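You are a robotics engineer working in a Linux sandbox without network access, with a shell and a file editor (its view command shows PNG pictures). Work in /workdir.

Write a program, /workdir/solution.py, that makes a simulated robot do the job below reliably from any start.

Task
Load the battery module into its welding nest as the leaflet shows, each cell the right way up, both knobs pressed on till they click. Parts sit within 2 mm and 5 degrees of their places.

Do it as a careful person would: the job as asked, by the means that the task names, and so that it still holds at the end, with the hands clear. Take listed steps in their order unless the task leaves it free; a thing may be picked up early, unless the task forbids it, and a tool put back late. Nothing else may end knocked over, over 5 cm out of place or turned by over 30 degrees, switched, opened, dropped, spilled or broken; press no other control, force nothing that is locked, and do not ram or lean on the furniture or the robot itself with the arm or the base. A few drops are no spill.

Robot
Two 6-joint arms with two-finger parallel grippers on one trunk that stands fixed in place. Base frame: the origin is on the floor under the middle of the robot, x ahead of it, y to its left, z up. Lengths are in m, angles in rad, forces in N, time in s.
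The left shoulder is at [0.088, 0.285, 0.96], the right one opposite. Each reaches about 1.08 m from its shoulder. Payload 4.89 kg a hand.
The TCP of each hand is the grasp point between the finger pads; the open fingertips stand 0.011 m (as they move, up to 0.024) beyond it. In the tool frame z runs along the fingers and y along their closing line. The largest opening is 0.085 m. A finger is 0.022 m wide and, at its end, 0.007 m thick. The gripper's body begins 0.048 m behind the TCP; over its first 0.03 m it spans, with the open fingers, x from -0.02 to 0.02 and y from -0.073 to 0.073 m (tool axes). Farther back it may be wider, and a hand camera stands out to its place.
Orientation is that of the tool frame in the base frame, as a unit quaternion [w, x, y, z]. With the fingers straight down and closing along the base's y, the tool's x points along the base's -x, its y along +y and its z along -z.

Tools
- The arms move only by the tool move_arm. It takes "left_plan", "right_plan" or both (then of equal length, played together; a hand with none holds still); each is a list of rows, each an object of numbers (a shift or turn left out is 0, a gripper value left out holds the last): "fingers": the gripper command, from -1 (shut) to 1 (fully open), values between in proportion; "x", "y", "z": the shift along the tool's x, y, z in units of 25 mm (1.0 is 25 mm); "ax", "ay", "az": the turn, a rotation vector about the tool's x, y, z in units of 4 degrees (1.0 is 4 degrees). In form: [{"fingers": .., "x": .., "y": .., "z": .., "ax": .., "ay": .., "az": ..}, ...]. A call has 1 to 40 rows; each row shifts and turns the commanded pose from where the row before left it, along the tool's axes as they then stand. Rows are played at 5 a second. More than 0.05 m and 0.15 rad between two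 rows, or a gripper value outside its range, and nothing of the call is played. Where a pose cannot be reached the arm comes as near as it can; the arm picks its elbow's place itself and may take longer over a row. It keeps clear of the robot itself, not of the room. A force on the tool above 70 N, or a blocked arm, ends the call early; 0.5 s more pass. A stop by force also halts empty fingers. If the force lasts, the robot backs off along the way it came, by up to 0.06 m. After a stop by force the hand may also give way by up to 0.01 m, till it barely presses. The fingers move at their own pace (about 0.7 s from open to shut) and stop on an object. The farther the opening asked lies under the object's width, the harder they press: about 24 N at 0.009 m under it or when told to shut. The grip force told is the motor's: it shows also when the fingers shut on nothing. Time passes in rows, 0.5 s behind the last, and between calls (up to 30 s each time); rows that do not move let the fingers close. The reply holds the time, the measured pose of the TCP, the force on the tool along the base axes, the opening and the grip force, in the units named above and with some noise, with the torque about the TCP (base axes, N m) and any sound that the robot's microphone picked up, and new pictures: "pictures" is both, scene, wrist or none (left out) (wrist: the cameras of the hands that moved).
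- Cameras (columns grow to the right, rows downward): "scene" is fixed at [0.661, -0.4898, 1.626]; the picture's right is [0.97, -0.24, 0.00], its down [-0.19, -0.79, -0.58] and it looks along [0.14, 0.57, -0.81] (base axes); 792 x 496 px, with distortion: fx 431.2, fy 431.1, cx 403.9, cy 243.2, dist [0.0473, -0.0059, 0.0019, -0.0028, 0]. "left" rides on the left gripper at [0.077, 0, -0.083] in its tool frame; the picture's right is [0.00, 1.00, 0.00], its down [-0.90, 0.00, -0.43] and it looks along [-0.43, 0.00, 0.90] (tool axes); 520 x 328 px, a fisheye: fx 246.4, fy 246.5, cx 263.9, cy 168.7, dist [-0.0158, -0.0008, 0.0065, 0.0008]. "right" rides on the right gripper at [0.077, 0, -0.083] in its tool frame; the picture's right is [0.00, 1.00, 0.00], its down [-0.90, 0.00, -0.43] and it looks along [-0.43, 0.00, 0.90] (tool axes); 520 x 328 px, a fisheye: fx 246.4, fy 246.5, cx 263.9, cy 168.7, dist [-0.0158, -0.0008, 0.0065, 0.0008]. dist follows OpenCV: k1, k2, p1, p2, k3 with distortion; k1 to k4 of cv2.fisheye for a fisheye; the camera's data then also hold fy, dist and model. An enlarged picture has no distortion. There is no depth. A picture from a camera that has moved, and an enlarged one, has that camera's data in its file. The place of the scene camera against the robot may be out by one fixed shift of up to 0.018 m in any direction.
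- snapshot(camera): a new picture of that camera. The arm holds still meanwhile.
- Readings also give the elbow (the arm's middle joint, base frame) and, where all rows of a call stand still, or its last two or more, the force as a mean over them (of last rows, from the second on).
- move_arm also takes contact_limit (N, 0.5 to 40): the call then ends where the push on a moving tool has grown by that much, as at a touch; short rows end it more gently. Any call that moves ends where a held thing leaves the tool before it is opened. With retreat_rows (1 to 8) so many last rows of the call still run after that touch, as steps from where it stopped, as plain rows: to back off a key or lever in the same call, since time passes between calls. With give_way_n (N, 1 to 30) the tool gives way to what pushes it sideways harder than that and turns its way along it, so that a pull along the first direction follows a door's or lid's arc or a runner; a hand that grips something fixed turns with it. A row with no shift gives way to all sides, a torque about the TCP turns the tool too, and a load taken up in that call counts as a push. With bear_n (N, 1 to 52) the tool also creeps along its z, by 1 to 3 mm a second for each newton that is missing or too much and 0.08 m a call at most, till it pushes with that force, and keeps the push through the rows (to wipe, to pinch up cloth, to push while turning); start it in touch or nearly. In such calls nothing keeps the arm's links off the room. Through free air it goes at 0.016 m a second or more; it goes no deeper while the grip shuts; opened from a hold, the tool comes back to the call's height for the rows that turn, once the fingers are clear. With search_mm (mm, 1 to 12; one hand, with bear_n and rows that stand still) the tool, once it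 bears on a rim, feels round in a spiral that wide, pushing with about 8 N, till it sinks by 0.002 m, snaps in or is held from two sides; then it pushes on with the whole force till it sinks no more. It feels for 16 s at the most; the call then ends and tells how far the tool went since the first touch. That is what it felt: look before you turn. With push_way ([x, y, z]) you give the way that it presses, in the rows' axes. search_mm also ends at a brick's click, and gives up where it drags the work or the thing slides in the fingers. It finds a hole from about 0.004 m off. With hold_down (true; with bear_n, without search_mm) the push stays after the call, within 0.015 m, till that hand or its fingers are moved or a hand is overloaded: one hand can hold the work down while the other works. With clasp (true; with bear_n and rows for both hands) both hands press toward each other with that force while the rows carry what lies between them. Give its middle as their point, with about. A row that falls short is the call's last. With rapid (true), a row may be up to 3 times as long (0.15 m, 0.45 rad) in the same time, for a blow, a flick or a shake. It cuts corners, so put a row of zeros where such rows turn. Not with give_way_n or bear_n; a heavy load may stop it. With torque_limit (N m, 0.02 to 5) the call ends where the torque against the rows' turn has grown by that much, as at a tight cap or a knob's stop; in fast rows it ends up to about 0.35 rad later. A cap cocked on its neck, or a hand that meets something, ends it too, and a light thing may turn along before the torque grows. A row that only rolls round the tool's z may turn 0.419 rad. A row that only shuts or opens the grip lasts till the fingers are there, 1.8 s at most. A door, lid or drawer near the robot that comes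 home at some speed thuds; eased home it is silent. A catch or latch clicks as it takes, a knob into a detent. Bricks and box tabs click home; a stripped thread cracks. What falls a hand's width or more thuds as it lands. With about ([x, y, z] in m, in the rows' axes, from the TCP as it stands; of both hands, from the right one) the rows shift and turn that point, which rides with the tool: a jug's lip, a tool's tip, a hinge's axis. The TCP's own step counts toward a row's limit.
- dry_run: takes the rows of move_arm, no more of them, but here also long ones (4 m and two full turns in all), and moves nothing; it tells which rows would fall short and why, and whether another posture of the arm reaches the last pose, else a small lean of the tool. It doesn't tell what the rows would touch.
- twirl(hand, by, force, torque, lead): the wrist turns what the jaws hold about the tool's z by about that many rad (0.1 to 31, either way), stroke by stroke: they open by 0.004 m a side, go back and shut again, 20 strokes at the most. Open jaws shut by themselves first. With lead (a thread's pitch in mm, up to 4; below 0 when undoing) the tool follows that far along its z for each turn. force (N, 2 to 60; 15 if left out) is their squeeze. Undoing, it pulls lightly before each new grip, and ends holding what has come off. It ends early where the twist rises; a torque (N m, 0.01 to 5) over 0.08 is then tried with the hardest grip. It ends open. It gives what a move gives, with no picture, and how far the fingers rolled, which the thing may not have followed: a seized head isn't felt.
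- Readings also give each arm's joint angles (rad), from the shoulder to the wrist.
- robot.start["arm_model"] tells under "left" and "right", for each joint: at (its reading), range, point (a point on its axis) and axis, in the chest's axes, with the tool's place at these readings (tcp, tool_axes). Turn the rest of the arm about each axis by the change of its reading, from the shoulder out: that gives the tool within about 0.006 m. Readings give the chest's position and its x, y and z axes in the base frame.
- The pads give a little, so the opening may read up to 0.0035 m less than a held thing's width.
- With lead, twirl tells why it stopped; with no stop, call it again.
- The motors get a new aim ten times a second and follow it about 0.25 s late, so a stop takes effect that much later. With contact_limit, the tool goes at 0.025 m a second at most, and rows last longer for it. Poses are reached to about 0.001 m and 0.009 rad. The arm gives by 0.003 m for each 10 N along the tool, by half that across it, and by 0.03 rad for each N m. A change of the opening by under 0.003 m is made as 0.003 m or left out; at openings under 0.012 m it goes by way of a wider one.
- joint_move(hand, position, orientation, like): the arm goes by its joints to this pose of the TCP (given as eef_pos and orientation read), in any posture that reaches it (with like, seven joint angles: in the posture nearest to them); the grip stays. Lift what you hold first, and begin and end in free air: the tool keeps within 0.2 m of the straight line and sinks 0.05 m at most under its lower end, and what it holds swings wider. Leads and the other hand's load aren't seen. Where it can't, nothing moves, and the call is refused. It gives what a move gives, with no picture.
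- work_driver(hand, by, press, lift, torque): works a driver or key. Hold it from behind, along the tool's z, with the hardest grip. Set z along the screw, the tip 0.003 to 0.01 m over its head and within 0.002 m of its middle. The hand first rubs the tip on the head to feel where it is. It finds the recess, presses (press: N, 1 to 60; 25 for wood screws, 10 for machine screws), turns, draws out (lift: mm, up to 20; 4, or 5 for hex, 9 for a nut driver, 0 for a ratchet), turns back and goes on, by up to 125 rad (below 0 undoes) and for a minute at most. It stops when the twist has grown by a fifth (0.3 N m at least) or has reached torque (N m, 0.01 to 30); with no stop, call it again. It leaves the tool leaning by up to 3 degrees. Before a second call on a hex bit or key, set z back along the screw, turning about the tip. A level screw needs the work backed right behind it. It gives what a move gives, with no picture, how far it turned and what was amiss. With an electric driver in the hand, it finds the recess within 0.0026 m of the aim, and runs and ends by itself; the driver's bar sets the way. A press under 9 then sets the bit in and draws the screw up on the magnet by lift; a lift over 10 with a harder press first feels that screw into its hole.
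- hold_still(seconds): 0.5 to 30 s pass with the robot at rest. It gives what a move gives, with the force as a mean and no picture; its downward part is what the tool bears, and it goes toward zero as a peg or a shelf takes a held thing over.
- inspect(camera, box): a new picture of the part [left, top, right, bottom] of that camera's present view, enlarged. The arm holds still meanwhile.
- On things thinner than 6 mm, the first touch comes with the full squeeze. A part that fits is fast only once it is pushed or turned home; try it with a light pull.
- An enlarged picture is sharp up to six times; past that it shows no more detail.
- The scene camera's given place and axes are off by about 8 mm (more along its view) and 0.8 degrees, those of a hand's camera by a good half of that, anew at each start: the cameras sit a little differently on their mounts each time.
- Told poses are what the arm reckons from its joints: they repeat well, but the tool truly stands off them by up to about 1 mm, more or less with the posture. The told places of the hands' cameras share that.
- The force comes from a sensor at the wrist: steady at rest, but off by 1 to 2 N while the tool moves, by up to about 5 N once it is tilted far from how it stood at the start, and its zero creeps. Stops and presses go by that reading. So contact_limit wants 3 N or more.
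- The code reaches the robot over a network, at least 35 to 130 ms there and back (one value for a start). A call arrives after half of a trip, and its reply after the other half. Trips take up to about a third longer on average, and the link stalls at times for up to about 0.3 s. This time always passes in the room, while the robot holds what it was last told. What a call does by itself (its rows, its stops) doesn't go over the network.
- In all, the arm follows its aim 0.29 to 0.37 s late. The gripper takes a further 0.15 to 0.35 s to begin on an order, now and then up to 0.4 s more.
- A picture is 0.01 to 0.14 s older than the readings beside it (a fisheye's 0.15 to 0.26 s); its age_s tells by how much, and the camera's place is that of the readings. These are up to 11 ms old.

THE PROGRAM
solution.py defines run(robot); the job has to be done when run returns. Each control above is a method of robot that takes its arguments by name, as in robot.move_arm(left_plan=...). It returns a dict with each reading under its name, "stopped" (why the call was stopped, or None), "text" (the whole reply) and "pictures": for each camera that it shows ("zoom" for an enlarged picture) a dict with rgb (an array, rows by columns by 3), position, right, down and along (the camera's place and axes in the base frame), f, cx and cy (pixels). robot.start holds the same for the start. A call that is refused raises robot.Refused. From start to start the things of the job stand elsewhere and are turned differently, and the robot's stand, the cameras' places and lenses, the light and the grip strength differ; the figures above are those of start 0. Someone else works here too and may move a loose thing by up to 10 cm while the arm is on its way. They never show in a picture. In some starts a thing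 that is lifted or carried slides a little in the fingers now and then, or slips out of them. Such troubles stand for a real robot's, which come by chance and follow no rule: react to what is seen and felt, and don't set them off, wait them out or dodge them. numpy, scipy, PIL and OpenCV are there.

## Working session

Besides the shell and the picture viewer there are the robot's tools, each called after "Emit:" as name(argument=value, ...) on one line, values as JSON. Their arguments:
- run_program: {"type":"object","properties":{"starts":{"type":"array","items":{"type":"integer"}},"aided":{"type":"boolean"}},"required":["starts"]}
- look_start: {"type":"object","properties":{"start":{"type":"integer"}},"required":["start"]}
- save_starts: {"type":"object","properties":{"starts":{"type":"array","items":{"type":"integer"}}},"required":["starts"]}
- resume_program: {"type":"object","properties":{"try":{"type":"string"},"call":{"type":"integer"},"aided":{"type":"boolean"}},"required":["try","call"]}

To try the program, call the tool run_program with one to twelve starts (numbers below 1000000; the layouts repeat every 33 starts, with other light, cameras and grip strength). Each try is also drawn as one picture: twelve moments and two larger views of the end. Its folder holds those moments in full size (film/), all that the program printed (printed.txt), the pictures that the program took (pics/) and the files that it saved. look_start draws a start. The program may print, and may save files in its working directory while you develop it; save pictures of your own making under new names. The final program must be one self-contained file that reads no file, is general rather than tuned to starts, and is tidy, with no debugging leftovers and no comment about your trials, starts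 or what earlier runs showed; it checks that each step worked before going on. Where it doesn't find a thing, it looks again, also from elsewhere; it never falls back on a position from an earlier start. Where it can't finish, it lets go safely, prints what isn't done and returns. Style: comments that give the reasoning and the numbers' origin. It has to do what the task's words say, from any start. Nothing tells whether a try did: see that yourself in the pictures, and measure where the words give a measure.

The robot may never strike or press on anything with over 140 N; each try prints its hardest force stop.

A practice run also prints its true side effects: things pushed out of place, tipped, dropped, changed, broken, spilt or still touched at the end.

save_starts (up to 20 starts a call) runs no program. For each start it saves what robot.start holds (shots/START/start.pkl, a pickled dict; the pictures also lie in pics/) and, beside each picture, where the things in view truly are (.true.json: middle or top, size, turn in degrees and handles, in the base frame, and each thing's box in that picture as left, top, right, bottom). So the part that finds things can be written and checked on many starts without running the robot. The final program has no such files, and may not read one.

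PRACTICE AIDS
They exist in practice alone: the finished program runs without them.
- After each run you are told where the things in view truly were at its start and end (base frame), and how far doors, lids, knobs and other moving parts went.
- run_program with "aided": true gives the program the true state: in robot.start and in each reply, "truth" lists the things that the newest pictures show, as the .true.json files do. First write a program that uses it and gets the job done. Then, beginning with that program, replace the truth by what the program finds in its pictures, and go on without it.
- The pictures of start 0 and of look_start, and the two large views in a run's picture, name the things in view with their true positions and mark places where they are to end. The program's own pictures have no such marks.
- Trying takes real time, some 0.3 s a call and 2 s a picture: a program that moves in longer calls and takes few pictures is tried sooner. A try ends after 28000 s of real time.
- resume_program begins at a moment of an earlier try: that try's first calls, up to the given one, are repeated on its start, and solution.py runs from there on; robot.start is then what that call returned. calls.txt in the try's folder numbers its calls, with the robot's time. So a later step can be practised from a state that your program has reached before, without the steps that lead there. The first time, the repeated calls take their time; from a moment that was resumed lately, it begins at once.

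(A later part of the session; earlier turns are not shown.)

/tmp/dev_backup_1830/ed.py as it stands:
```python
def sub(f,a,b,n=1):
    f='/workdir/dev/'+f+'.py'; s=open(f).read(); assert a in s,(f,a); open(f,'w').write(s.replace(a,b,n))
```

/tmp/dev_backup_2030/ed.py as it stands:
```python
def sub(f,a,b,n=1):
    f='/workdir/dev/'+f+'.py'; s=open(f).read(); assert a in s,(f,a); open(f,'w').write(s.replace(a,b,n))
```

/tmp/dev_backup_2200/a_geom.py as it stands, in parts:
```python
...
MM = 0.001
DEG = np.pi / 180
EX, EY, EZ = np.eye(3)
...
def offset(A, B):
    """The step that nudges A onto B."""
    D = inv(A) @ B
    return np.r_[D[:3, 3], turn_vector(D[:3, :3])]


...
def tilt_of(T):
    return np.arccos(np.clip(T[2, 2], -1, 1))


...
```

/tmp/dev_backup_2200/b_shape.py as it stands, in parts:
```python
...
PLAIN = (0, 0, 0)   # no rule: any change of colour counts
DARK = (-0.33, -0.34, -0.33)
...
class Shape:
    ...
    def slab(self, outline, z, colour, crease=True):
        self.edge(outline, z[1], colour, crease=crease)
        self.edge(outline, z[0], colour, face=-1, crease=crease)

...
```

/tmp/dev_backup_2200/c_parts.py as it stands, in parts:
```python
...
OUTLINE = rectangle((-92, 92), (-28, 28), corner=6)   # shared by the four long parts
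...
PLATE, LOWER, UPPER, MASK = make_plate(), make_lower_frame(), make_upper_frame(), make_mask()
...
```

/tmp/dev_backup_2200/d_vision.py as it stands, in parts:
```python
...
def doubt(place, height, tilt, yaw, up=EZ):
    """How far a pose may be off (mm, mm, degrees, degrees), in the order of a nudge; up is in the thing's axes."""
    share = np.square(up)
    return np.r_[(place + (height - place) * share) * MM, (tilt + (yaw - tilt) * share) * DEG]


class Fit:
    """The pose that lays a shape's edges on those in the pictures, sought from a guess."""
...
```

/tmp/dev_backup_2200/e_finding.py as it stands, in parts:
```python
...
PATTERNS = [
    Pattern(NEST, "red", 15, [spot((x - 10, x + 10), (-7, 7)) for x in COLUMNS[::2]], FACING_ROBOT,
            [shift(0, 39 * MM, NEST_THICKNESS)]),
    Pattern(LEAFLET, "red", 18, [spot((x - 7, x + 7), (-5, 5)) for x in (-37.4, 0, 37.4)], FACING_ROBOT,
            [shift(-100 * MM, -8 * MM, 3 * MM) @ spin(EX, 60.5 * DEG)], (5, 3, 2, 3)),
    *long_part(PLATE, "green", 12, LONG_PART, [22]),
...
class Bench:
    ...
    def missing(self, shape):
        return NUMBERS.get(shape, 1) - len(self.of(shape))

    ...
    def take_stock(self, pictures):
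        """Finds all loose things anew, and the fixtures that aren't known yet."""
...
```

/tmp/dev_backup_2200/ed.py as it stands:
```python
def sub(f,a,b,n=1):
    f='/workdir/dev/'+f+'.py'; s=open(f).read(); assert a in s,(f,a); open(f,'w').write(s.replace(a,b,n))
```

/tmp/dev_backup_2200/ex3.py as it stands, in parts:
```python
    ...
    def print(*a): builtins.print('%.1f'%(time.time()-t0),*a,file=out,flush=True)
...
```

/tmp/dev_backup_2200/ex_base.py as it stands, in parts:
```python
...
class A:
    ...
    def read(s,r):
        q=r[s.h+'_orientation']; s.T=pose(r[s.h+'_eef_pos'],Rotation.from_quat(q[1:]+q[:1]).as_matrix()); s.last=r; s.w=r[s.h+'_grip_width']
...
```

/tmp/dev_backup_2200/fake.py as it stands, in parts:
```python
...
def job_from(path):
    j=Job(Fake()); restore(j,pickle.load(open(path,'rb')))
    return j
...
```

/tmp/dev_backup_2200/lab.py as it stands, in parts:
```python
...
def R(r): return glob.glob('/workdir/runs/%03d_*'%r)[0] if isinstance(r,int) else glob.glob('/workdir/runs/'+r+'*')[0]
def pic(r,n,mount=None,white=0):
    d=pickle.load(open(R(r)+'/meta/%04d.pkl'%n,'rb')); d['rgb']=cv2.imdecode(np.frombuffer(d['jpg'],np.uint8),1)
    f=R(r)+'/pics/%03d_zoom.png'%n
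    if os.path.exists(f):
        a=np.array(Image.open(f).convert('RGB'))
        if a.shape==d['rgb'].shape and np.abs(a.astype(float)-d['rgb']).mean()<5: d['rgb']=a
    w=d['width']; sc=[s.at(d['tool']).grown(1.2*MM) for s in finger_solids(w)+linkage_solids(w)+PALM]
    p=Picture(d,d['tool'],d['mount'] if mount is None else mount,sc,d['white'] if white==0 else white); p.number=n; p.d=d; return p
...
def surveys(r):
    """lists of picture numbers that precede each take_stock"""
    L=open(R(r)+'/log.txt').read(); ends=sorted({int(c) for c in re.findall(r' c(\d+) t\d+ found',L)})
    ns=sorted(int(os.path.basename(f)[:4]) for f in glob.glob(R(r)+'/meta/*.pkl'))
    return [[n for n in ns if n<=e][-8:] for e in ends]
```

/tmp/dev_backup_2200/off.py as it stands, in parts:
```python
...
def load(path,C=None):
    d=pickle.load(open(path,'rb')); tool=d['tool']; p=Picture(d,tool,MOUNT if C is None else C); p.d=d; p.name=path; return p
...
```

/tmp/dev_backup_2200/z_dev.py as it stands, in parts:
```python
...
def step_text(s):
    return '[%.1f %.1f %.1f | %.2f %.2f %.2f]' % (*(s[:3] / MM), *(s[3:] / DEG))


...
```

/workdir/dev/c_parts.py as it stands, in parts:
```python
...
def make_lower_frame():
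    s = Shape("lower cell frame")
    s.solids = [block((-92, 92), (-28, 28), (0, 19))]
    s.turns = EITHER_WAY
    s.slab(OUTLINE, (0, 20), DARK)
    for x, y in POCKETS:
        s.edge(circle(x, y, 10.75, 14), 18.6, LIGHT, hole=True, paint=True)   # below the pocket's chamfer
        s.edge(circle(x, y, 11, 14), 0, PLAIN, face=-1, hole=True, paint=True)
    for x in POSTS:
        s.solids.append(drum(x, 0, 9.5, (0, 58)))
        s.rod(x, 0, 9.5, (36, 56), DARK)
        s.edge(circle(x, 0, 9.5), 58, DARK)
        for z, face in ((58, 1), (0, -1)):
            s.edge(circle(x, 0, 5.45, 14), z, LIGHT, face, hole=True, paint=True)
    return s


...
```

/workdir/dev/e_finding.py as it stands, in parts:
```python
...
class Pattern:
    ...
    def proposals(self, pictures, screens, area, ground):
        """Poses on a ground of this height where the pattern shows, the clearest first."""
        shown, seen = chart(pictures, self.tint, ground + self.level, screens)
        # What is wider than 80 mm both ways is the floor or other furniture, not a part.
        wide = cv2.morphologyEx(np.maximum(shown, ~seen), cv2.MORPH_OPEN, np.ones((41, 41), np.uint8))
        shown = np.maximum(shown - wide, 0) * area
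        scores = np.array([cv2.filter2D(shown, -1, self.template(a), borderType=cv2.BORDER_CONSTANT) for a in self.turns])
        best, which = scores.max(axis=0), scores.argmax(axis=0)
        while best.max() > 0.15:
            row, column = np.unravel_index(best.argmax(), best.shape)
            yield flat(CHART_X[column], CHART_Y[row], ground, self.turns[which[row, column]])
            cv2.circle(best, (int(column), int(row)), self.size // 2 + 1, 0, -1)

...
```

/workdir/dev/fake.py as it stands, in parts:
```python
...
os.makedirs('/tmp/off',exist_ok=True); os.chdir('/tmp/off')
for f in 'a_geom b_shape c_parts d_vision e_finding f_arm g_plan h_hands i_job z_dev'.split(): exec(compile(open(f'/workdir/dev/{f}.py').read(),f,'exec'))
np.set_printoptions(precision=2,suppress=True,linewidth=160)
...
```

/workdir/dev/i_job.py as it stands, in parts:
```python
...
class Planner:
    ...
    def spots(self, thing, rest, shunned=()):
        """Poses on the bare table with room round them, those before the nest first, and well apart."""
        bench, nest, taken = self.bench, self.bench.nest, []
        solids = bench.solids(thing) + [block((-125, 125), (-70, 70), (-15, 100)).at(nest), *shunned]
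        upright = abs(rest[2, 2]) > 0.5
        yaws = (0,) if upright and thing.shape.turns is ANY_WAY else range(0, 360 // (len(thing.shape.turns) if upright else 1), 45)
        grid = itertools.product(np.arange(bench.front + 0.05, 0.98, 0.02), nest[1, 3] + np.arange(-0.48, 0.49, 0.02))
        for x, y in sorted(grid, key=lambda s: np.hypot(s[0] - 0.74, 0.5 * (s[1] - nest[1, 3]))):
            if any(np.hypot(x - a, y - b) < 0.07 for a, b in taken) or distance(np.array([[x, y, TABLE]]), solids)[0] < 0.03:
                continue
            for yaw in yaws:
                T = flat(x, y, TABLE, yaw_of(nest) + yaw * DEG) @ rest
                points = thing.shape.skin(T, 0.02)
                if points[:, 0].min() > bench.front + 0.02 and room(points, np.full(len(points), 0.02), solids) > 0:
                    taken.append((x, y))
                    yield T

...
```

View /workdir/view/a.png

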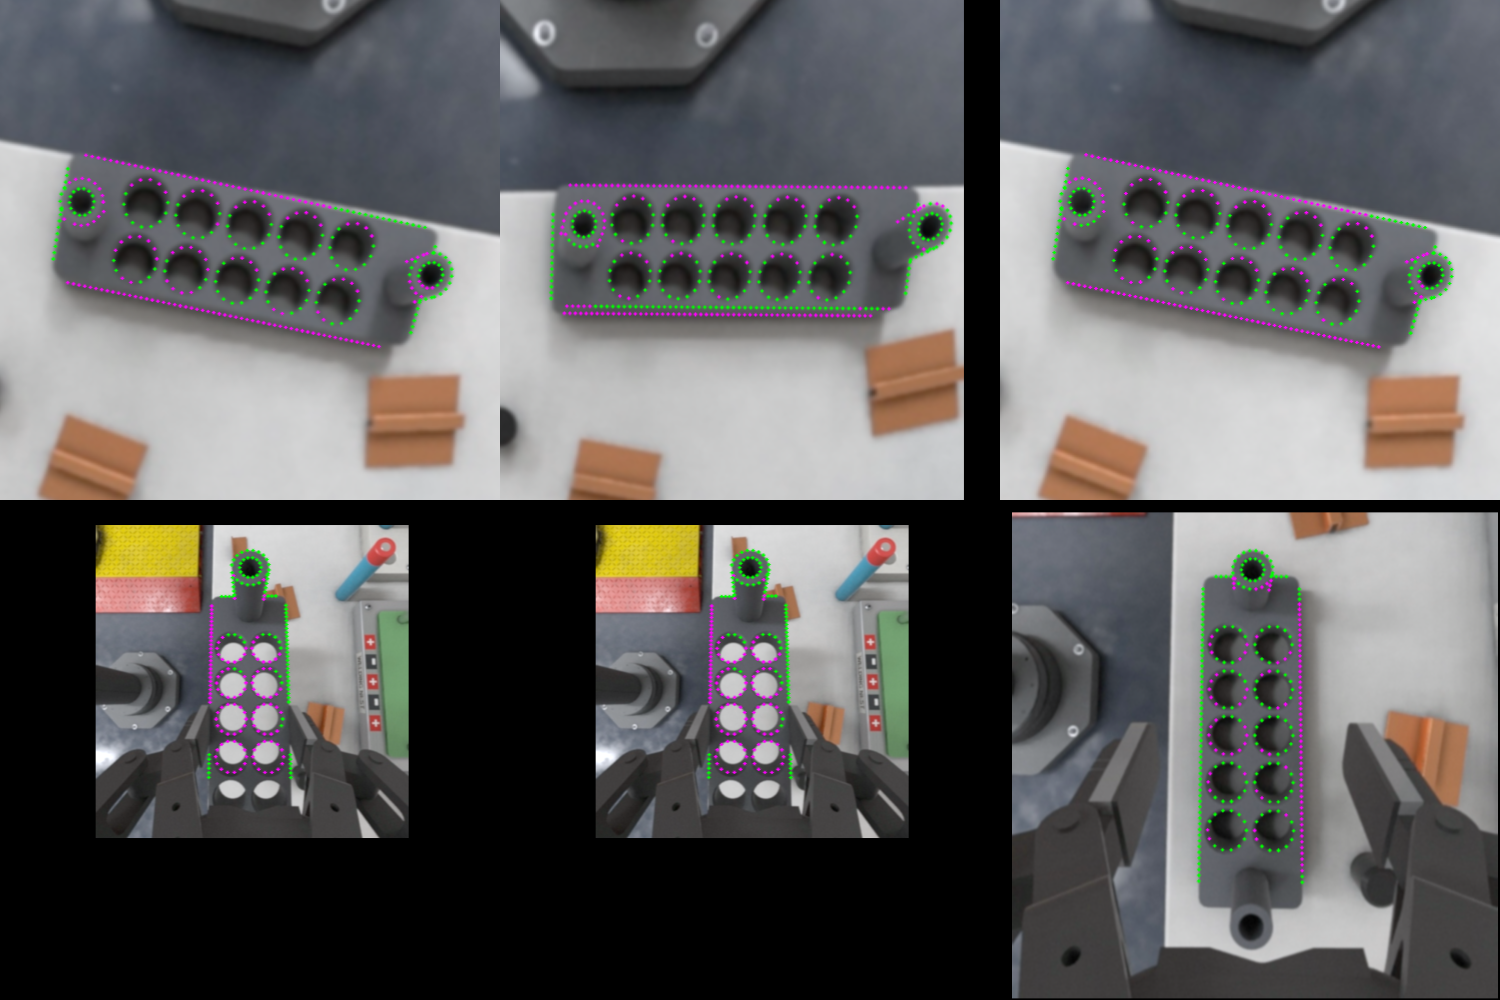

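```bash
cd /workdir; export OPENBLAS_NUM_THREADS=1; cat > /tmp/c12.py <<'E'
exec(open('/workdir/dev/lab.py').read())
import copy
L2=copy.deepcopy(LOWER); dark=(L2.edges[:,12:15]==np.array(DARK)).all(1)&(L2.edges[:,2]<0.03); L2.edges[dark,12:15]=0
res={}
runs=sorted(glob.glob('/workdir/runs/02[78]_*')+glob.glob('/workdir/runs/036_*'))
for r in runs[int(sys.argv[1])::2]:
    r=os.path.basename(r)
    for f in sorted(glob.glob(R(r)+'/meta/*.fit')):
        d=pickle.load(open(f,'rb')); k=os.path.basename(f)[5:-4]
        if d['shape']==LOWER.name and d['pics'] and k in('sight','load','seated'):
            p=pic(r,d['pics'][0]); sp=doubt(4,0.7,0.3,4) if k=='sight' and tilt_of(d['guess'])<0.5*DEG else doubt(4,3,3,3) if k=='sight' else doubt(3,0.5,0.6,5,EY) if k=='load' else doubt(1,5,1.5,1.5)
            a,b=(Fit(s,d['guess'],[p],sp,5.5*MM) for s in (LOWER,L2))
            o=offset(a.T,b.T)
            print(k,r,'%.2f %.2f %.2f %.2f'%(a.score,b.score,np.linalg.norm(o[:3])/MM,np.linalg.norm(o[3:])/DEG),step_text(o),flush=True)
E
(python3 /tmp/c12.py 0 > /tmp/s1.txt 2>&1 & python3 /tmp/c12.py 1 > /tmp/s2.txt 2>&1; wait); python3 - <<'E'
import numpy as np
L=[l.split() for l in open('/tmp/s1.txt')]+[l.split() for l in open('/tmp/s2.txt')]
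for k in ('sight','load','seated'):
    a=np.array([[float(x) for x in l[2:6]] for l in L if l[0]==k]); g=a[:,0]>0.35
    print(k,len(a),'old',np.percentile(a[g,0],[0,10,50]).round(2),'new',np.percentile(a[g,1],[0,10,50]).round(2),'move',np.percentile(a[g,2],[50,90,100]),np.percentile(a[g,3],[50,90,100]),'false',a[~g,:2].T)
for l in L:
    if float(l[4])>0.9 and float(l[2])>0.35: print(*l)
E
```

```text
sight 69 old [0.62 0.72 0.88] new [0.64 0.78 0.88] move [0.   0.03 0.35] [0.    0.025 0.27 ] false [[0.07 0.26 0.13]
 [0.09 0.29 0.15]]
load 84 old [0.39 0.6  0.67] new [0.46 0.61 0.68] move [0.   0.02 2.39] [0.   0.02 1.19] false [[0.33]
 [0.34]]
seated 48 old [0.7  0.78 0.83] new [0.77 0.79 0.83] move [0.01  0.054 0.14 ] [0.01 0.05 0.09] false [[0.17 0.14 0.17 0.14 0.15 0.09 0.17 0.12 0.17 0.09 0.16 0.14 0.17 0.14]
 [0.2  0.19 0.21 0.18 0.21 0.19 0.23 0.19 0.21 0.16 0.22 0.18 0.23 0.18]]
load 036_start100 0.39 0.55 2.39 1.19 [1.5 -0.2 -1.8 | -0.04 -1.19 0.07]
```

```bash
cd /workdir; export OPENBLAS_NUM_THREADS=1; python3 - <<'E'
exec(open('dev/ed.py').read())
sub('c_parts','''    s.slab(OUTLINE, (0, 20), DARK)
''','''    s.slab(OUTLINE, (0, 20), PLAIN)   # the floor and its own shadow can be darker than it is
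''')
sub('e_finding','''        # What is wider than 80 mm both ways is the floor or other furniture, not a part.
        wide = cv2.morphologyEx(np.maximum(shown, ~seen), cv2.MORPH_OPEN, np.ones((41, 41), np.uint8))
        shown = np.maximum(shown - wide, 0) * area
''','''        # What is wider than 100 mm both ways is the floor or other furniture, not a part.
        wide = cv2.morphologyEx(np.maximum(shown, ~seen) * area, cv2.MORPH_OPEN, np.ones((51, 51), np.uint8))
        shown = np.maximum(shown - wide, 0) * area
''')
sub('i_job','points[:, 0].min() > bench.front + 0.02 and room','points[:, 0].min() > bench.front + 0.035 and room')
E
cat > /tmp/c13.py <<'E'
exec(open('/workdir/dev/lab.py').read())
def note(*a):
    if 'lower' in a[1]: print('%.0f'%(time.time()-t0),*a,flush=True)
r='036_start100'
for ns in surveys(r)[1:5][int(sys.argv[1])::2]:
    print(ns); t0=time.time()
    ps=[pic(r,k) for k in ns]; b=job_from(sorted(glob.glob(R(r)+'/meta/*.state'))[2]).bench; b.take_stock(ps); print([p.shape.name for p in PATTERNS if b.missing(p.shape)],time.time()-t0)
E
(python3 /tmp/c13.py 0 > /tmp/s1.txt 2>&1 & python3 /tmp/c13.py 1 > /tmp/s2.txt 2>&1; wait); cat /tmp/s1.txt /tmp/s2.txt
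```

```text
[82, 84, 86, 88, 91, 93, 95, 97]
8 found lower cell frame (616.5 -38.9 740.7) yaw -89.7 tilt 3.3 score 0.73 merit 0.72 sure inf
[] 14.772301435470581
[122, 124, 126, 128, 131, 133, 135, 137]
8 found lower cell frame (617.2 -38.8 738.8) yaw -90.5 tilt 0.6 score 0.73 merit 0.72 sure inf
[] 13.493836879730225
[104, 106, 108, 110, 113, 115, 117, 119]
7 found lower cell frame (617.1 -38.4 739.6) yaw -90.1 tilt 1.7 score 0.76 merit 0.71 sure inf
[] 13.187750339508057
[140, 142, 144, 146, 149, 151, 153, 155]
6 found lower cell frame (616.9 -39.0 741.4) yaw -89.8 tilt 3.2 score 0.72 merit 0.71 sure inf
[] 12.574211835861206
```

```bash
cd /workdir; grep -a "welding mask" runs/036_start99/log.txt | cut -c1-200 | head -8; grep -a "lower cell" runs/036_start107/log.txt | cut -c1-220 | head -14; grep -av "^ *[0-9]* c[0-9]* t[0-9]*    " runs/036_start102/log.txt | sed -n '/checkpoint middle bridge/,$p' | cut -c1-220 | head -70
```

```text
 113 c28 t52 found welding mask (717.3 299.2 740.1) yaw -77.3 tilt 0.5 score 0.83 merit 0.83 sure inf
 947 c384 t853 === checkpoint welding mask
 952 c386 t857 fetch welding mask (717.3 299.1 740.0) yaw -77.3 tilt 0.0 left G(10 0 28) pitch 0 heading 103 open 68 gap 0.0 cost 0.08+0.37
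 954 c388 t859 fit sight welding mask score 0.91 merit 0.91 n 234 moved [0.3 -1.3 0.0 | 0.00 0.03 -0.05] err [0.3 0.1 0.4 | 0.29 0.21 0.13] (716.1 298.5 740.0) yaw -77.4 tilt 0.0 pics [388]
 958 c391 t867 MISHAP the fingers met something on the way to the welding mask
 980 c409 t891 found welding mask (708.4 367.9 740.3) yaw -75.0 tilt 0.4 score 0.84 merit 0.84 sure inf
 981 c409 t891 === checkpoint welding mask
 993 c411 t903 fetch welding mask (708.5 367.8 740.0) yaw -75.0 tilt 0.0 left G(10 0 28) pitch -0 heading -75 open 68 gap 0.0 cost 0.08+0.43
 115 c28 t52 found lower cell frame (1076.2 -336.2 740.3) yaw -76.5 tilt 0.1 score 0.90 merit 0.89 sure inf
 258 c46 t99 found lower cell frame (1076.2 -336.2 740.3) yaw -76.5 tilt 0.1 score 0.90 merit 0.89 sure inf
 365 c84 t202 === checkpoint lower cell frame
 371 c84 t202 fetch lower cell frame (1076.6 -336.0 740.0) yaw -76.4 tilt 0.0 right G(82 11 57) pitch -37 heading -176 open 33 gap 0.0 cost 5.19+0.85
 374 c86 t208 fit sight lower cell frame score 0.90 merit 0.88 n 354 moved [-0.1 -0.4 -0.9 | -0.04 0.07 0.18] err [0.2 0.2 0.3 | 0.23 0.20 0.16] (1076.1 -336.0 739.1) yaw -76.2 tilt 0.1 pics [86]
 380 c90 t218 MISHAP the fingers missed the lower cell frame
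 401 c107 t238 found lower cell frame (1039.0 -426.7 739.9) yaw -76.1 tilt 1.2 score 0.91 merit 0.89 sure inf
 414 c107 t238 === checkpoint lower cell frame
 458 c107 t238 fetch lower cell frame (1039.0 -426.7 739.9) yaw -76.2 tilt 0.0 right G(81 6 58) pitch -20 heading -176 open 33 gap 0.0 cost 3.64+1.03
 474 c110 t270 fit sight lower cell frame score 0.95 merit 0.93 n 348 moved [0.6 1.0 0.4 | 0.12 -0.08 0.01] err [0.2 0.2 0.3 | 0.22 0.20 0.14] (1040.1 -427.1 740.3) yaw -76.1 tilt 0.1 pics [110]
 510 c115 t284 fit load lower cell frame score 0.86 merit 0.81 n 322 moved [-0.1 0.4 -0.6 | 0.27 0.04 -0.10] err [0.2 0.2 0.2 | 0.29 0.14 0.17] (634.3 -0.9 827.5) yaw 90.0 tilt 0.3 pics [115]
 516 c119 t294 fit sight lower cell frame score 0.89 merit 0.87 n 348 moved [1.0 -0.7 -0.6 | -0.03 -0.05 0.40] err [0.2 0.2 0.3 | 0.21 0.19 0.16] (636.7 0.7 739.4) yaw 90.3 tilt 0.1 pics [119]
 516 c119 t294 === checkpoint lower cell frame
 518 c121 t298 fetch lower cell frame (636.7 0.7 739.4) yaw 90.3 tilt 0.1 right G(8 0 25) pitch 10 heading 90 open 68 gap 0.0 cost 0.24+0.25
1047 c330 t733 === checkpoint middle bridge bus bar
1047 c330 t733 fetch bridge bus bar (920.8 -107.2 739.9) yaw -1.0 tilt 0.0 right G(-3 0 28) pitch 10 heading -1 open 56 gap 0.0 cost 2.16+2.10
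1052 c333 t744 fit sight bridge bus bar score 1.00 merit 1.00 n 94 moved [1.7 0.3 -0.2 | -0.01 0.06 0.06] err [0.2 0.1 0.5 | 0.29 0.27 0.29] (922.6 -106.9 739.7) yaw -0.9 tilt 0.1 pics [333]
1058 c336 t753 put middle bridge bus bar right G(-3 0 28) pitch 10 heading -90 open 56 gap 1.5 cost 0.00+0.80
1062 c338 t758 fit stack stack score 0.84 merit 0.35 n 171 moved [-0.4 0.2 -0.4 | 0.00 -0.00 0.08] err [0.2 0.1 0.4 | 0.05 0.05 0.09] (834.3 -89.6 754.3) yaw -89.6 tilt 0.0 pics [338]
1065 c340 t760 fit stack stack score 0.72 merit 0.26 n 126 moved [-0.5 -0.1 -0.4 | 0.01 0.00 0.11] err [0.2 0.1 0.4 | 0.05 0.05 0.14] (833.9 -89.5 754.3) yaw -89.6 tilt 0.0 pics [340]
1071 c342 t764 bar height 3.8 [-0.8  -0.8   3.7   0.06 -0.01  0.03]
1075 c343 t766 bar height 2.3 [-0.9  -1.1   5.5   0.09  0.03  0.02]
1079 c346 t769 fit stack stack score 0.58 merit 0.21 n 127 moved [-0.4 0.1 -0.3 | 0.00 0.00 0.09] err [0.2 0.1 0.4 | 0.05 0.05 0.14] (834.2 -89.6 754.3) yaw -89.6 tilt 0.0 pics [346]
1083 c348 t773 bar height 2.4 [ 0.5   0.1   3.6  -0.08  0.03 -0.02]
1086 c349 t774 bar height 2.3 [ 0.3  -0.2   5.4  -0.08  0.03 -0.03]
1090 c352 t777 fit stack stack score 0.73 merit 0.27 n 124 moved [-0.5 0.2 -0.3 | 0.01 -0.00 0.06] err [0.2 0.1 0.3 | 0.05 0.05 0.14] (834.2 -89.4 754.4) yaw -89.6 tilt 0.0 pics [352]
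1095 c354 t780 bar height 2.0 [ 0.2  -0.2   1.    0.03  0.03  0.01]
1099 c355 t782 bar height 1.9 [ 0.2  -0.1   3.6  -0.07  0.03  0.01]
1103 c358 t784 fit stack stack score 0.74 merit 0.27 n 129 moved [-0.4 -0.2 -0.3 | -0.00 0.00 0.12] err [0.2 0.1 0.4 | 0.05 0.05 0.14] (833.9 -89.6 754.3) yaw -89.6 tilt 0.0 pics [358]
1108 c360 t788 bar height 2.4 [ 0.   -0.1   2.1  -0.04 -0.06 -0.01]
1111 c361 t790 bar height 2.4 [-0.3  -0.2   2.6  -0.03 -0.07  0.  ]
1115 c364 t792 fit stack stack score 0.71 merit 0.26 n 132 moved [-0.6 0.0 -0.4 | 0.01 0.00 0.13] err [0.2 0.1 0.4 | 0.05 0.05 0.14] (834.1 -89.4 754.2) yaw -89.6 tilt 0.0 pics [364]
1119 c366 t796 bar height 2.4 [ 0.9  -1.2   1.6   0.15  0.14 -0.01]
1122 c367 t797 bar height 2.3 [ 0.7  -1.1   3.6   0.05  0.09 -0.01]
1126 c370 t800 fit stack stack score 0.73 merit 0.27 n 132 moved [-0.7 -0.0 -0.3 | 0.01 -0.00 0.10] err [0.2 0.1 0.4 | 0.05 0.05 0.13] (834.1 -89.3 754.3) yaw -89.6 tilt 0.0 pics [370]
1130 c372 t804 bar height 2.1 [ 0.    0.1   2.8  -0.09 -0.02  0.02]
1133 c373 t806 bar height 2.0 [ 0.    0.2   4.3  -0.13 -0.02  0.02]
1133 c373 t806 MISHAP the bridge bus bar doesn't go in
1133 c373 t806 set down (714.0 -90.0 740.0) yaw -89.7 tilt 0.0 right G(-3 0 28) pitch 10 heading -90 open 56 gap 0.0 cost 0.00+0.15
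1137 c375 t808 loose load [-1.0 -0.0 0.6 | -0.00 2.98 -0.07] 0.93 firm 0.72
1137 c375 t808 fit load bridge bus bar score 0.97 merit 0.90 n 77 moved [-1.0 -0.0 0.6 | -0.00 2.98 -0.07] err [0.3 0.2 0.6 | 0.54 0.61 0.33] (713.4 -89.1 826.9) yaw -89.7 tilt 3.2 pics [375]
1144 c379 t818 fit sight bridge bus bar score 1.00 merit 1.00 n 94 moved [0.6 0.9 -0.2 | -0.01 -0.06 0.12] err [0.1 0.1 0.5 | 0.29 0.28 0.29] (714.9 -90.6 739.8) yaw -89.6 tilt 0.1 pics [379]
1161 c396 t838 found welding mask (688.0 115.0 740.4) yaw -165.2 tilt 0.5 score 0.86 merit 0.86 sure inf
1162 c396 t838 found bridge bus bar (713.7 -91.7 739.9) yaw 90.5 tilt 0.0 score 0.94 merit 0.94 sure 0.15
1162 c396 t838 found knob (721.9 -156.3 740.0) yaw -0.0 tilt 0.0 score 0.86 merit 0.86 sure 0.36
1162 c396 t838 found knob (633.8 -330.9 740.0) yaw 0.0 tilt 0.1 score 0.75 merit 0.75 sure 0.39
1162 c396 t838 === checkpoint middle bridge bus bar
1163 c396 t838 fetch bridge bus bar (714.9 -90.6 739.8) yaw -89.6 tilt 0.1 right G(-0 0 28) pitch 0 heading -180 open 18 gap 0.0 cost 0.00+0.38
1168 c399 t848 fit sight bridge bus bar score 1.00 merit 1.00 n 97 moved [0.2 -0.2 -0.2 | -0.06 -0.03 0.03] err [0.1 0.2 0.5 | 0.28 0.29 0.30] (714.6 -90.8 739.6) yaw -89.5 tilt 0.1 pics [399]
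1173 c403 t859 MISHAP the fingers missed the bridge bus bar
1190 c420 t879 found welding mask (688.8 114.2 740.5) yaw -165.1 tilt 0.6 score 0.89 merit 0.89 sure inf
1191 c420 t879 found bridge bus bar (624.3 -96.3 739.9) yaw 90.4 tilt 0.0 score 0.90 merit 0.90 sure 0.14
1191 c420 t879 found knob (632.7 -330.3 740.0) yaw -0.0 tilt 0.1 score 0.91 merit 0.91 sure 0.37
1191 c420 t879 found knob (723.1 -156.3 740.0) yaw 0.0 tilt 0.0 score 0.71 merit 0.71 sure 0.37
1191 c420 t879 === checkpoint middle bridge bus bar
1192 c420 t879 fetch bridge bus bar (624.3 -96.3 739.9) yaw 90.4 tilt 0.0 right G(-0 0 28) pitch -0 heading -180 open 18 gap 0.0 cost 0.00+0.35
1197 c423 t889 fit sight bridge bus bar score 1.00 merit 1.00 n 97 moved [-0.4 -1.5 -0.3 | 0.07 0.00 -0.03] err [0.1 0.2 0.5 | 0.28 0.28 0.29] (625.8 -96.6 739.6) yaw 90.3 tilt 0.1 pics [423]
1203 c426 t898 put middle bridge bus bar right G(-0 -1 29) pitch 0 heading -180 open 18 gap 1.5 cost 0.00+0.36
1206 c428 t900 fit stack stack score 0.92 merit 0.61 n 444 moved [-0.2 -0.2 -0.2 | 0.00 -0.00 0.12] err [0.1 0.1 0.3 | 0.05 0.05 0.08] (833.9 -89.8 754.5) yaw -89.6 tilt 0.0 pics [428]
1208 c430 t903 fit stack stack score 0.89 merit 0.54 n 390 moved [-0.1 -0.1 0.2 | -0.01 0.00 0.06] err [0.1 0.1 0.3 | 0.05 0.05 0.08] (834.0 -89.8 754.9) yaw -89.6 tilt 0.0 pics [430]
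1211 c432 t907 bar height 1.4 [ 0.3  -0.2   0.    0.04  0.03 -0.02]
1211 c432 t907 bar height 1.4 [ 0.3  -0.2   0.    0.04  0.03 -0.02]
1214 c435 t910 fit seated bridge bus bar score 1.00 merit 0.87 n 61 moved [0.4 0.1 -0.3 | -0.20 0.18 0.21] err [0.1 0.4 0.6 | 0.99 0.91 0.39] (834.2 -103.2 828.6) yaw -89.4 tilt 0.3 pics [435]
1214 c435 t910 === checkpoint welding mask
1217 c437 t913 fit stack stack score 0.72 merit 0.38 n 269 moved [-0.3 0.4 -0.2 | 0.00 -0.00 -0.04] err [0.1 0.1 0.3 | 0.05 0.05 0.11] (834.4 -89.6 754.4) yaw -89.7 tilt 0.0 pics [437]
1217 c437 t913 fetch welding mask (688.9 114.3 740.0) yaw -165.1 tilt 0.0 right G(0 0 28) pitch 0 heading -165 open 68 gap 0.0 cost 0.00+0.11
1219 c439 t916 fit sight welding mask score 0.86 merit 0.86 n 234 moved [0.8 -0.1 -0.4 | -0.00 -0.01 0.65] err [0.3 0.2 0.5 | 0.29 0.24 0.16] (688.1 114.3 739.6) yaw -164.4 tilt 0.0 pics [439]
1224 c442 t926 put welding mask right G(-0 0 29) pitch -0 heading 90 open 68 gap 0.0 cost 0.00+0.24
1229 c444 t931 fit load welding mask score 0.87 merit 0.84 n 215 moved [-0.4 0.1 -0.4 | 0.00 -0.31 0.05] err [0.2 0.2 0.2 | 0.48 0.24 0.13] (835.1 -90.5 876.6) yaw 90.5 tilt 0.3 pics [444]
1231 c446 t933 fit load welding mask score 0.85 merit 0.82 n 215 moved [-0.1 -0.0 -0.1 | 0.01 0.05 0.03] err [0.2 0.2 0.2 | 0.48 0.25 0.14] (833.7 -89.3 855.6) yaw 89.9 tilt 0.3 pics [446]
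1237 c452 t940 fit load welding mask score 0.86 merit 0.80 n 204 moved [0.1 0.0 0.1 | 0.01 -0.03 -0.01] err [0.3 0.2 0.3 | 0.49 0.29 0.13] (834.4 -89.5 839.2) yaw 90.5 tilt 0.2 pics [452]
1243 c453 t944 height -0.3 gap 0.0 off [0.3 -0.0 -0.0 | -0.06 0.06 -0.21]
1248 c456 t947 fit seated welding mask score 0.89 merit 0.84 n 211 moved [-0.2 -0.2 0.6 | 0.04 -0.11 0.12] err [0.3 0.3 0.4 | 0.84 0.29 0.14] (834.2 -89.4 831.1) yaw -89.6 tilt 0.1 pics [456]
1248 c456 t947 === checkpoint left knob
1248 c456 t947 fetch knob (722.9 -155.6 740.0) yaw 0.0 tilt 0.1 right G(-3 0 36) pitch 10 heading 90 open 34 gap 0.0 cost 0.16+0.23
1250 c458 t950 fit sight knob score 0.80 merit 0.80 n 54 moved [0.8 -0.1 0.0 | 0.00 -0.00 -0.00] err [0.2 0.3 0.7 | 0.29 0.30 4.00] (723.7 -155.7 740.0) yaw 0.0 tilt 0.1 pics [458]
1256 c461 t960 put left knob right G(-4 0 36) pitch 10 heading 75 open 34 gap 0.0 cost 0.00+0.23
1258 c463 t963 loose load [-0.4 0.2 -0.3 | -0.01 0.51 0.00] 1.00 firm 1.00
1258 c463 t963 fit load knob score 1.00 merit 0.85 n 40 moved [-0.1 0.1 0.0 | -0.02 0.01 -0.00] err [0.2 0.2 0.2 | 0.48 0.48 0.50] (834.0 -9.8 877.9) yaw 75.4 tilt 0.3 pics [463]
1258 c463 t963 fit stack stack score 0.79 merit 0.27 n 141 moved [-0.3 0.8 -0.1 | -0.00 0.00 -0.06] err [0.2 0.3 0.4 | 0.05 0.05 0.19] (834.9 -89.7 754.6) yaw -89.8 tilt 0.0 pics [463]
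1263 c466 t970 height 2.1 gap 0.0 off [0.1 -0.3 0.0 | -0.05 -0.03 -0.15]
1265 c467 t973 knob height 1.2 heard: snap
1267 c470 t975 fit seated knob score 1.00 merit 1.00 n 56 moved [0.0 -0.6 0.7 | 0.06 -0.06 0.00] err [0.4 0.2 1.2 | 0.89 1.29 1.50] (834.0 -9.7 851.3) yaw -89.8 tilt 0.1 pics [470]
1267 c470 t975 === checkpoint right knob
```

```bash
cd /workdir; ls; ls dev; wc -l dev/[a-i]_*.py
```

```text
dev
pics
runs
shots
solution.py
start0
view
C_left1.pkl
C_right1.pkl
a_geom.py
b_shape.py
base0.py
bench
build.py
c_parts.py
cmp.py
d_vision.py
e_finding.py
ed.py
ex1.py
ex2.py
ex3.py
ex4.py
ex5.py
ex_base.py
f_arm.py
fake.py
fit1.pkl
g_plan.py
h_hands.py
i_job.py
lab.py
mc.py
mc2.py
mc3.py
mont.py
mounts9.pkl
off.py
regress.py
stock.py
sumlog.py
t1.py
t10.py
t11.py
t12.py
t13.py
t14.py
t15.py
t16.py
t2.py
t3.py
t4.py
t5.py
t6.py
t7.py
t8.py
t9.py
things10.pkl
things15.pkl
things2.pkl
things20.pkl
things29.pkl
things6.pkl
u1.py
u2.py
u3.py
u4.py
u5.py
u6.py
v.py
x1.py
x2.py
x3.py
x4.py
x5.py
z_dev.py
   156 dev/a_geom.py
   168 dev/b_shape.py
   271 dev/c_parts.py
   218 dev/d_vision.py
   385 dev/e_finding.py
   118 dev/f_arm.py
   296 dev/g_plan.py
   247 dev/h_hands.py
   454 dev/i_job.py
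  2313 total
```

```bash
cd /workdir; cat dev/build.py; cat dev/stock.py; ls runs | tail -30
```

```text
import sys, base64, re
names='a_geom b_shape c_parts d_vision e_finding f_arm g_plan h_hands i_job'.split()
args=dict(a.split('=') if '=' in a else (a,1) for a in sys.argv[1:])
s=''.join(open(f'/workdir/dev/{n}.py').read() for n in names)
if 'final' in args:
    s=''.join(l for l in s.splitlines(True) if not l.rstrip().endswith('# DEV'))
else:
    z=open('/workdir/dev/z_dev.py').read()
    if 'resume' in args: z=z.replace('RESUME = None','RESUME = %r'%base64.b64encode(open(args['resume'],'rb').read()).decode())
    if 'stop' in args: z=z.replace('STOP_AT = None','STOP_AT = '+args['stop'])
    s+=z
    if 'exp' in args: s+=open(args['exp']).read()
compile(s,'solution.py','exec')
open(args.get('out','/workdir/solution.py'),'w').write(s)
print(len(s.splitlines()),'lines')
# offline: take_stock on the saved first survey of runs, compared with the truth
exec(open('/workdir/dev/cmp.py').read().split("for r in sorted")[0])
note=lambda *a:None
def compare(j,n):
    worst=(0,''); bad=[]
    for t in truth(n):
        c=[th for th in j.things if th.shape.name==t['name']]
        if not c: bad.append('MISSING '+t['name']); continue
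        mid=lambda th:(lambda s:(s.min(0)+s.max(0))/2)(apply(inv(th.T),th.shape.skin(th.T,1)))
        th=min(c,key=lambda th:np.linalg.norm(apply(th.T,mid(th))-t['centre'])); d=np.linalg.norm(apply(th.T,mid(th))-t['centre'])/MM
        worst=max(worst,(d,t['name']))
        per={'upper cell frame':360,'terminal bus bar':360,'bridge bus bar':180,'battery cell':0,'knob':0}.get(t['name'],180)
        if per:
            e=(yaw_of(th.T)/DEG-t['yaw']+per/2)%per-per/2
            if abs(e)>4 and th.certainty>SURE: bad.append('%s yaw %.0f sure %.2f'%(t['name'],e,th.certainty))
    return 'worst %.1f %s'%worst,bad,[p.shape.name for p in PATTERNS if j.missing(p.shape)]
if sys.argv[0].endswith('stock.py'):
  for r in sys.argv[1:]:
    n=int(r.split('start')[-1]); t=time.time()
    ps=[pic(r,k) for k in surveys(r)[0]]
    b=Bench(); b.take_stock(ps); print(r,*compare(b,n),'%.0fs'%(time.time()-t),flush=True)
    pickle.dump(([(t.shape.name,t.T,t.state,t.certainty) for t in b.things],b.front),open('/workdir/dev/bench/%d.pkl'%n,'wb'))
028_start92
028_start93
028_start94
028_start96
028_start97
028_start98
029_start90
029_start92
030_start90
030_start97
030_start98
031_start90
031_start97
032_start90
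032_start97
033_start93
034_start97
035_start90
036_start100
036_start101
036_start102
036_start103
036_start104
036_start105
036_start106
036_start107
036_start108
036_start109
036_start110
036_start99
```

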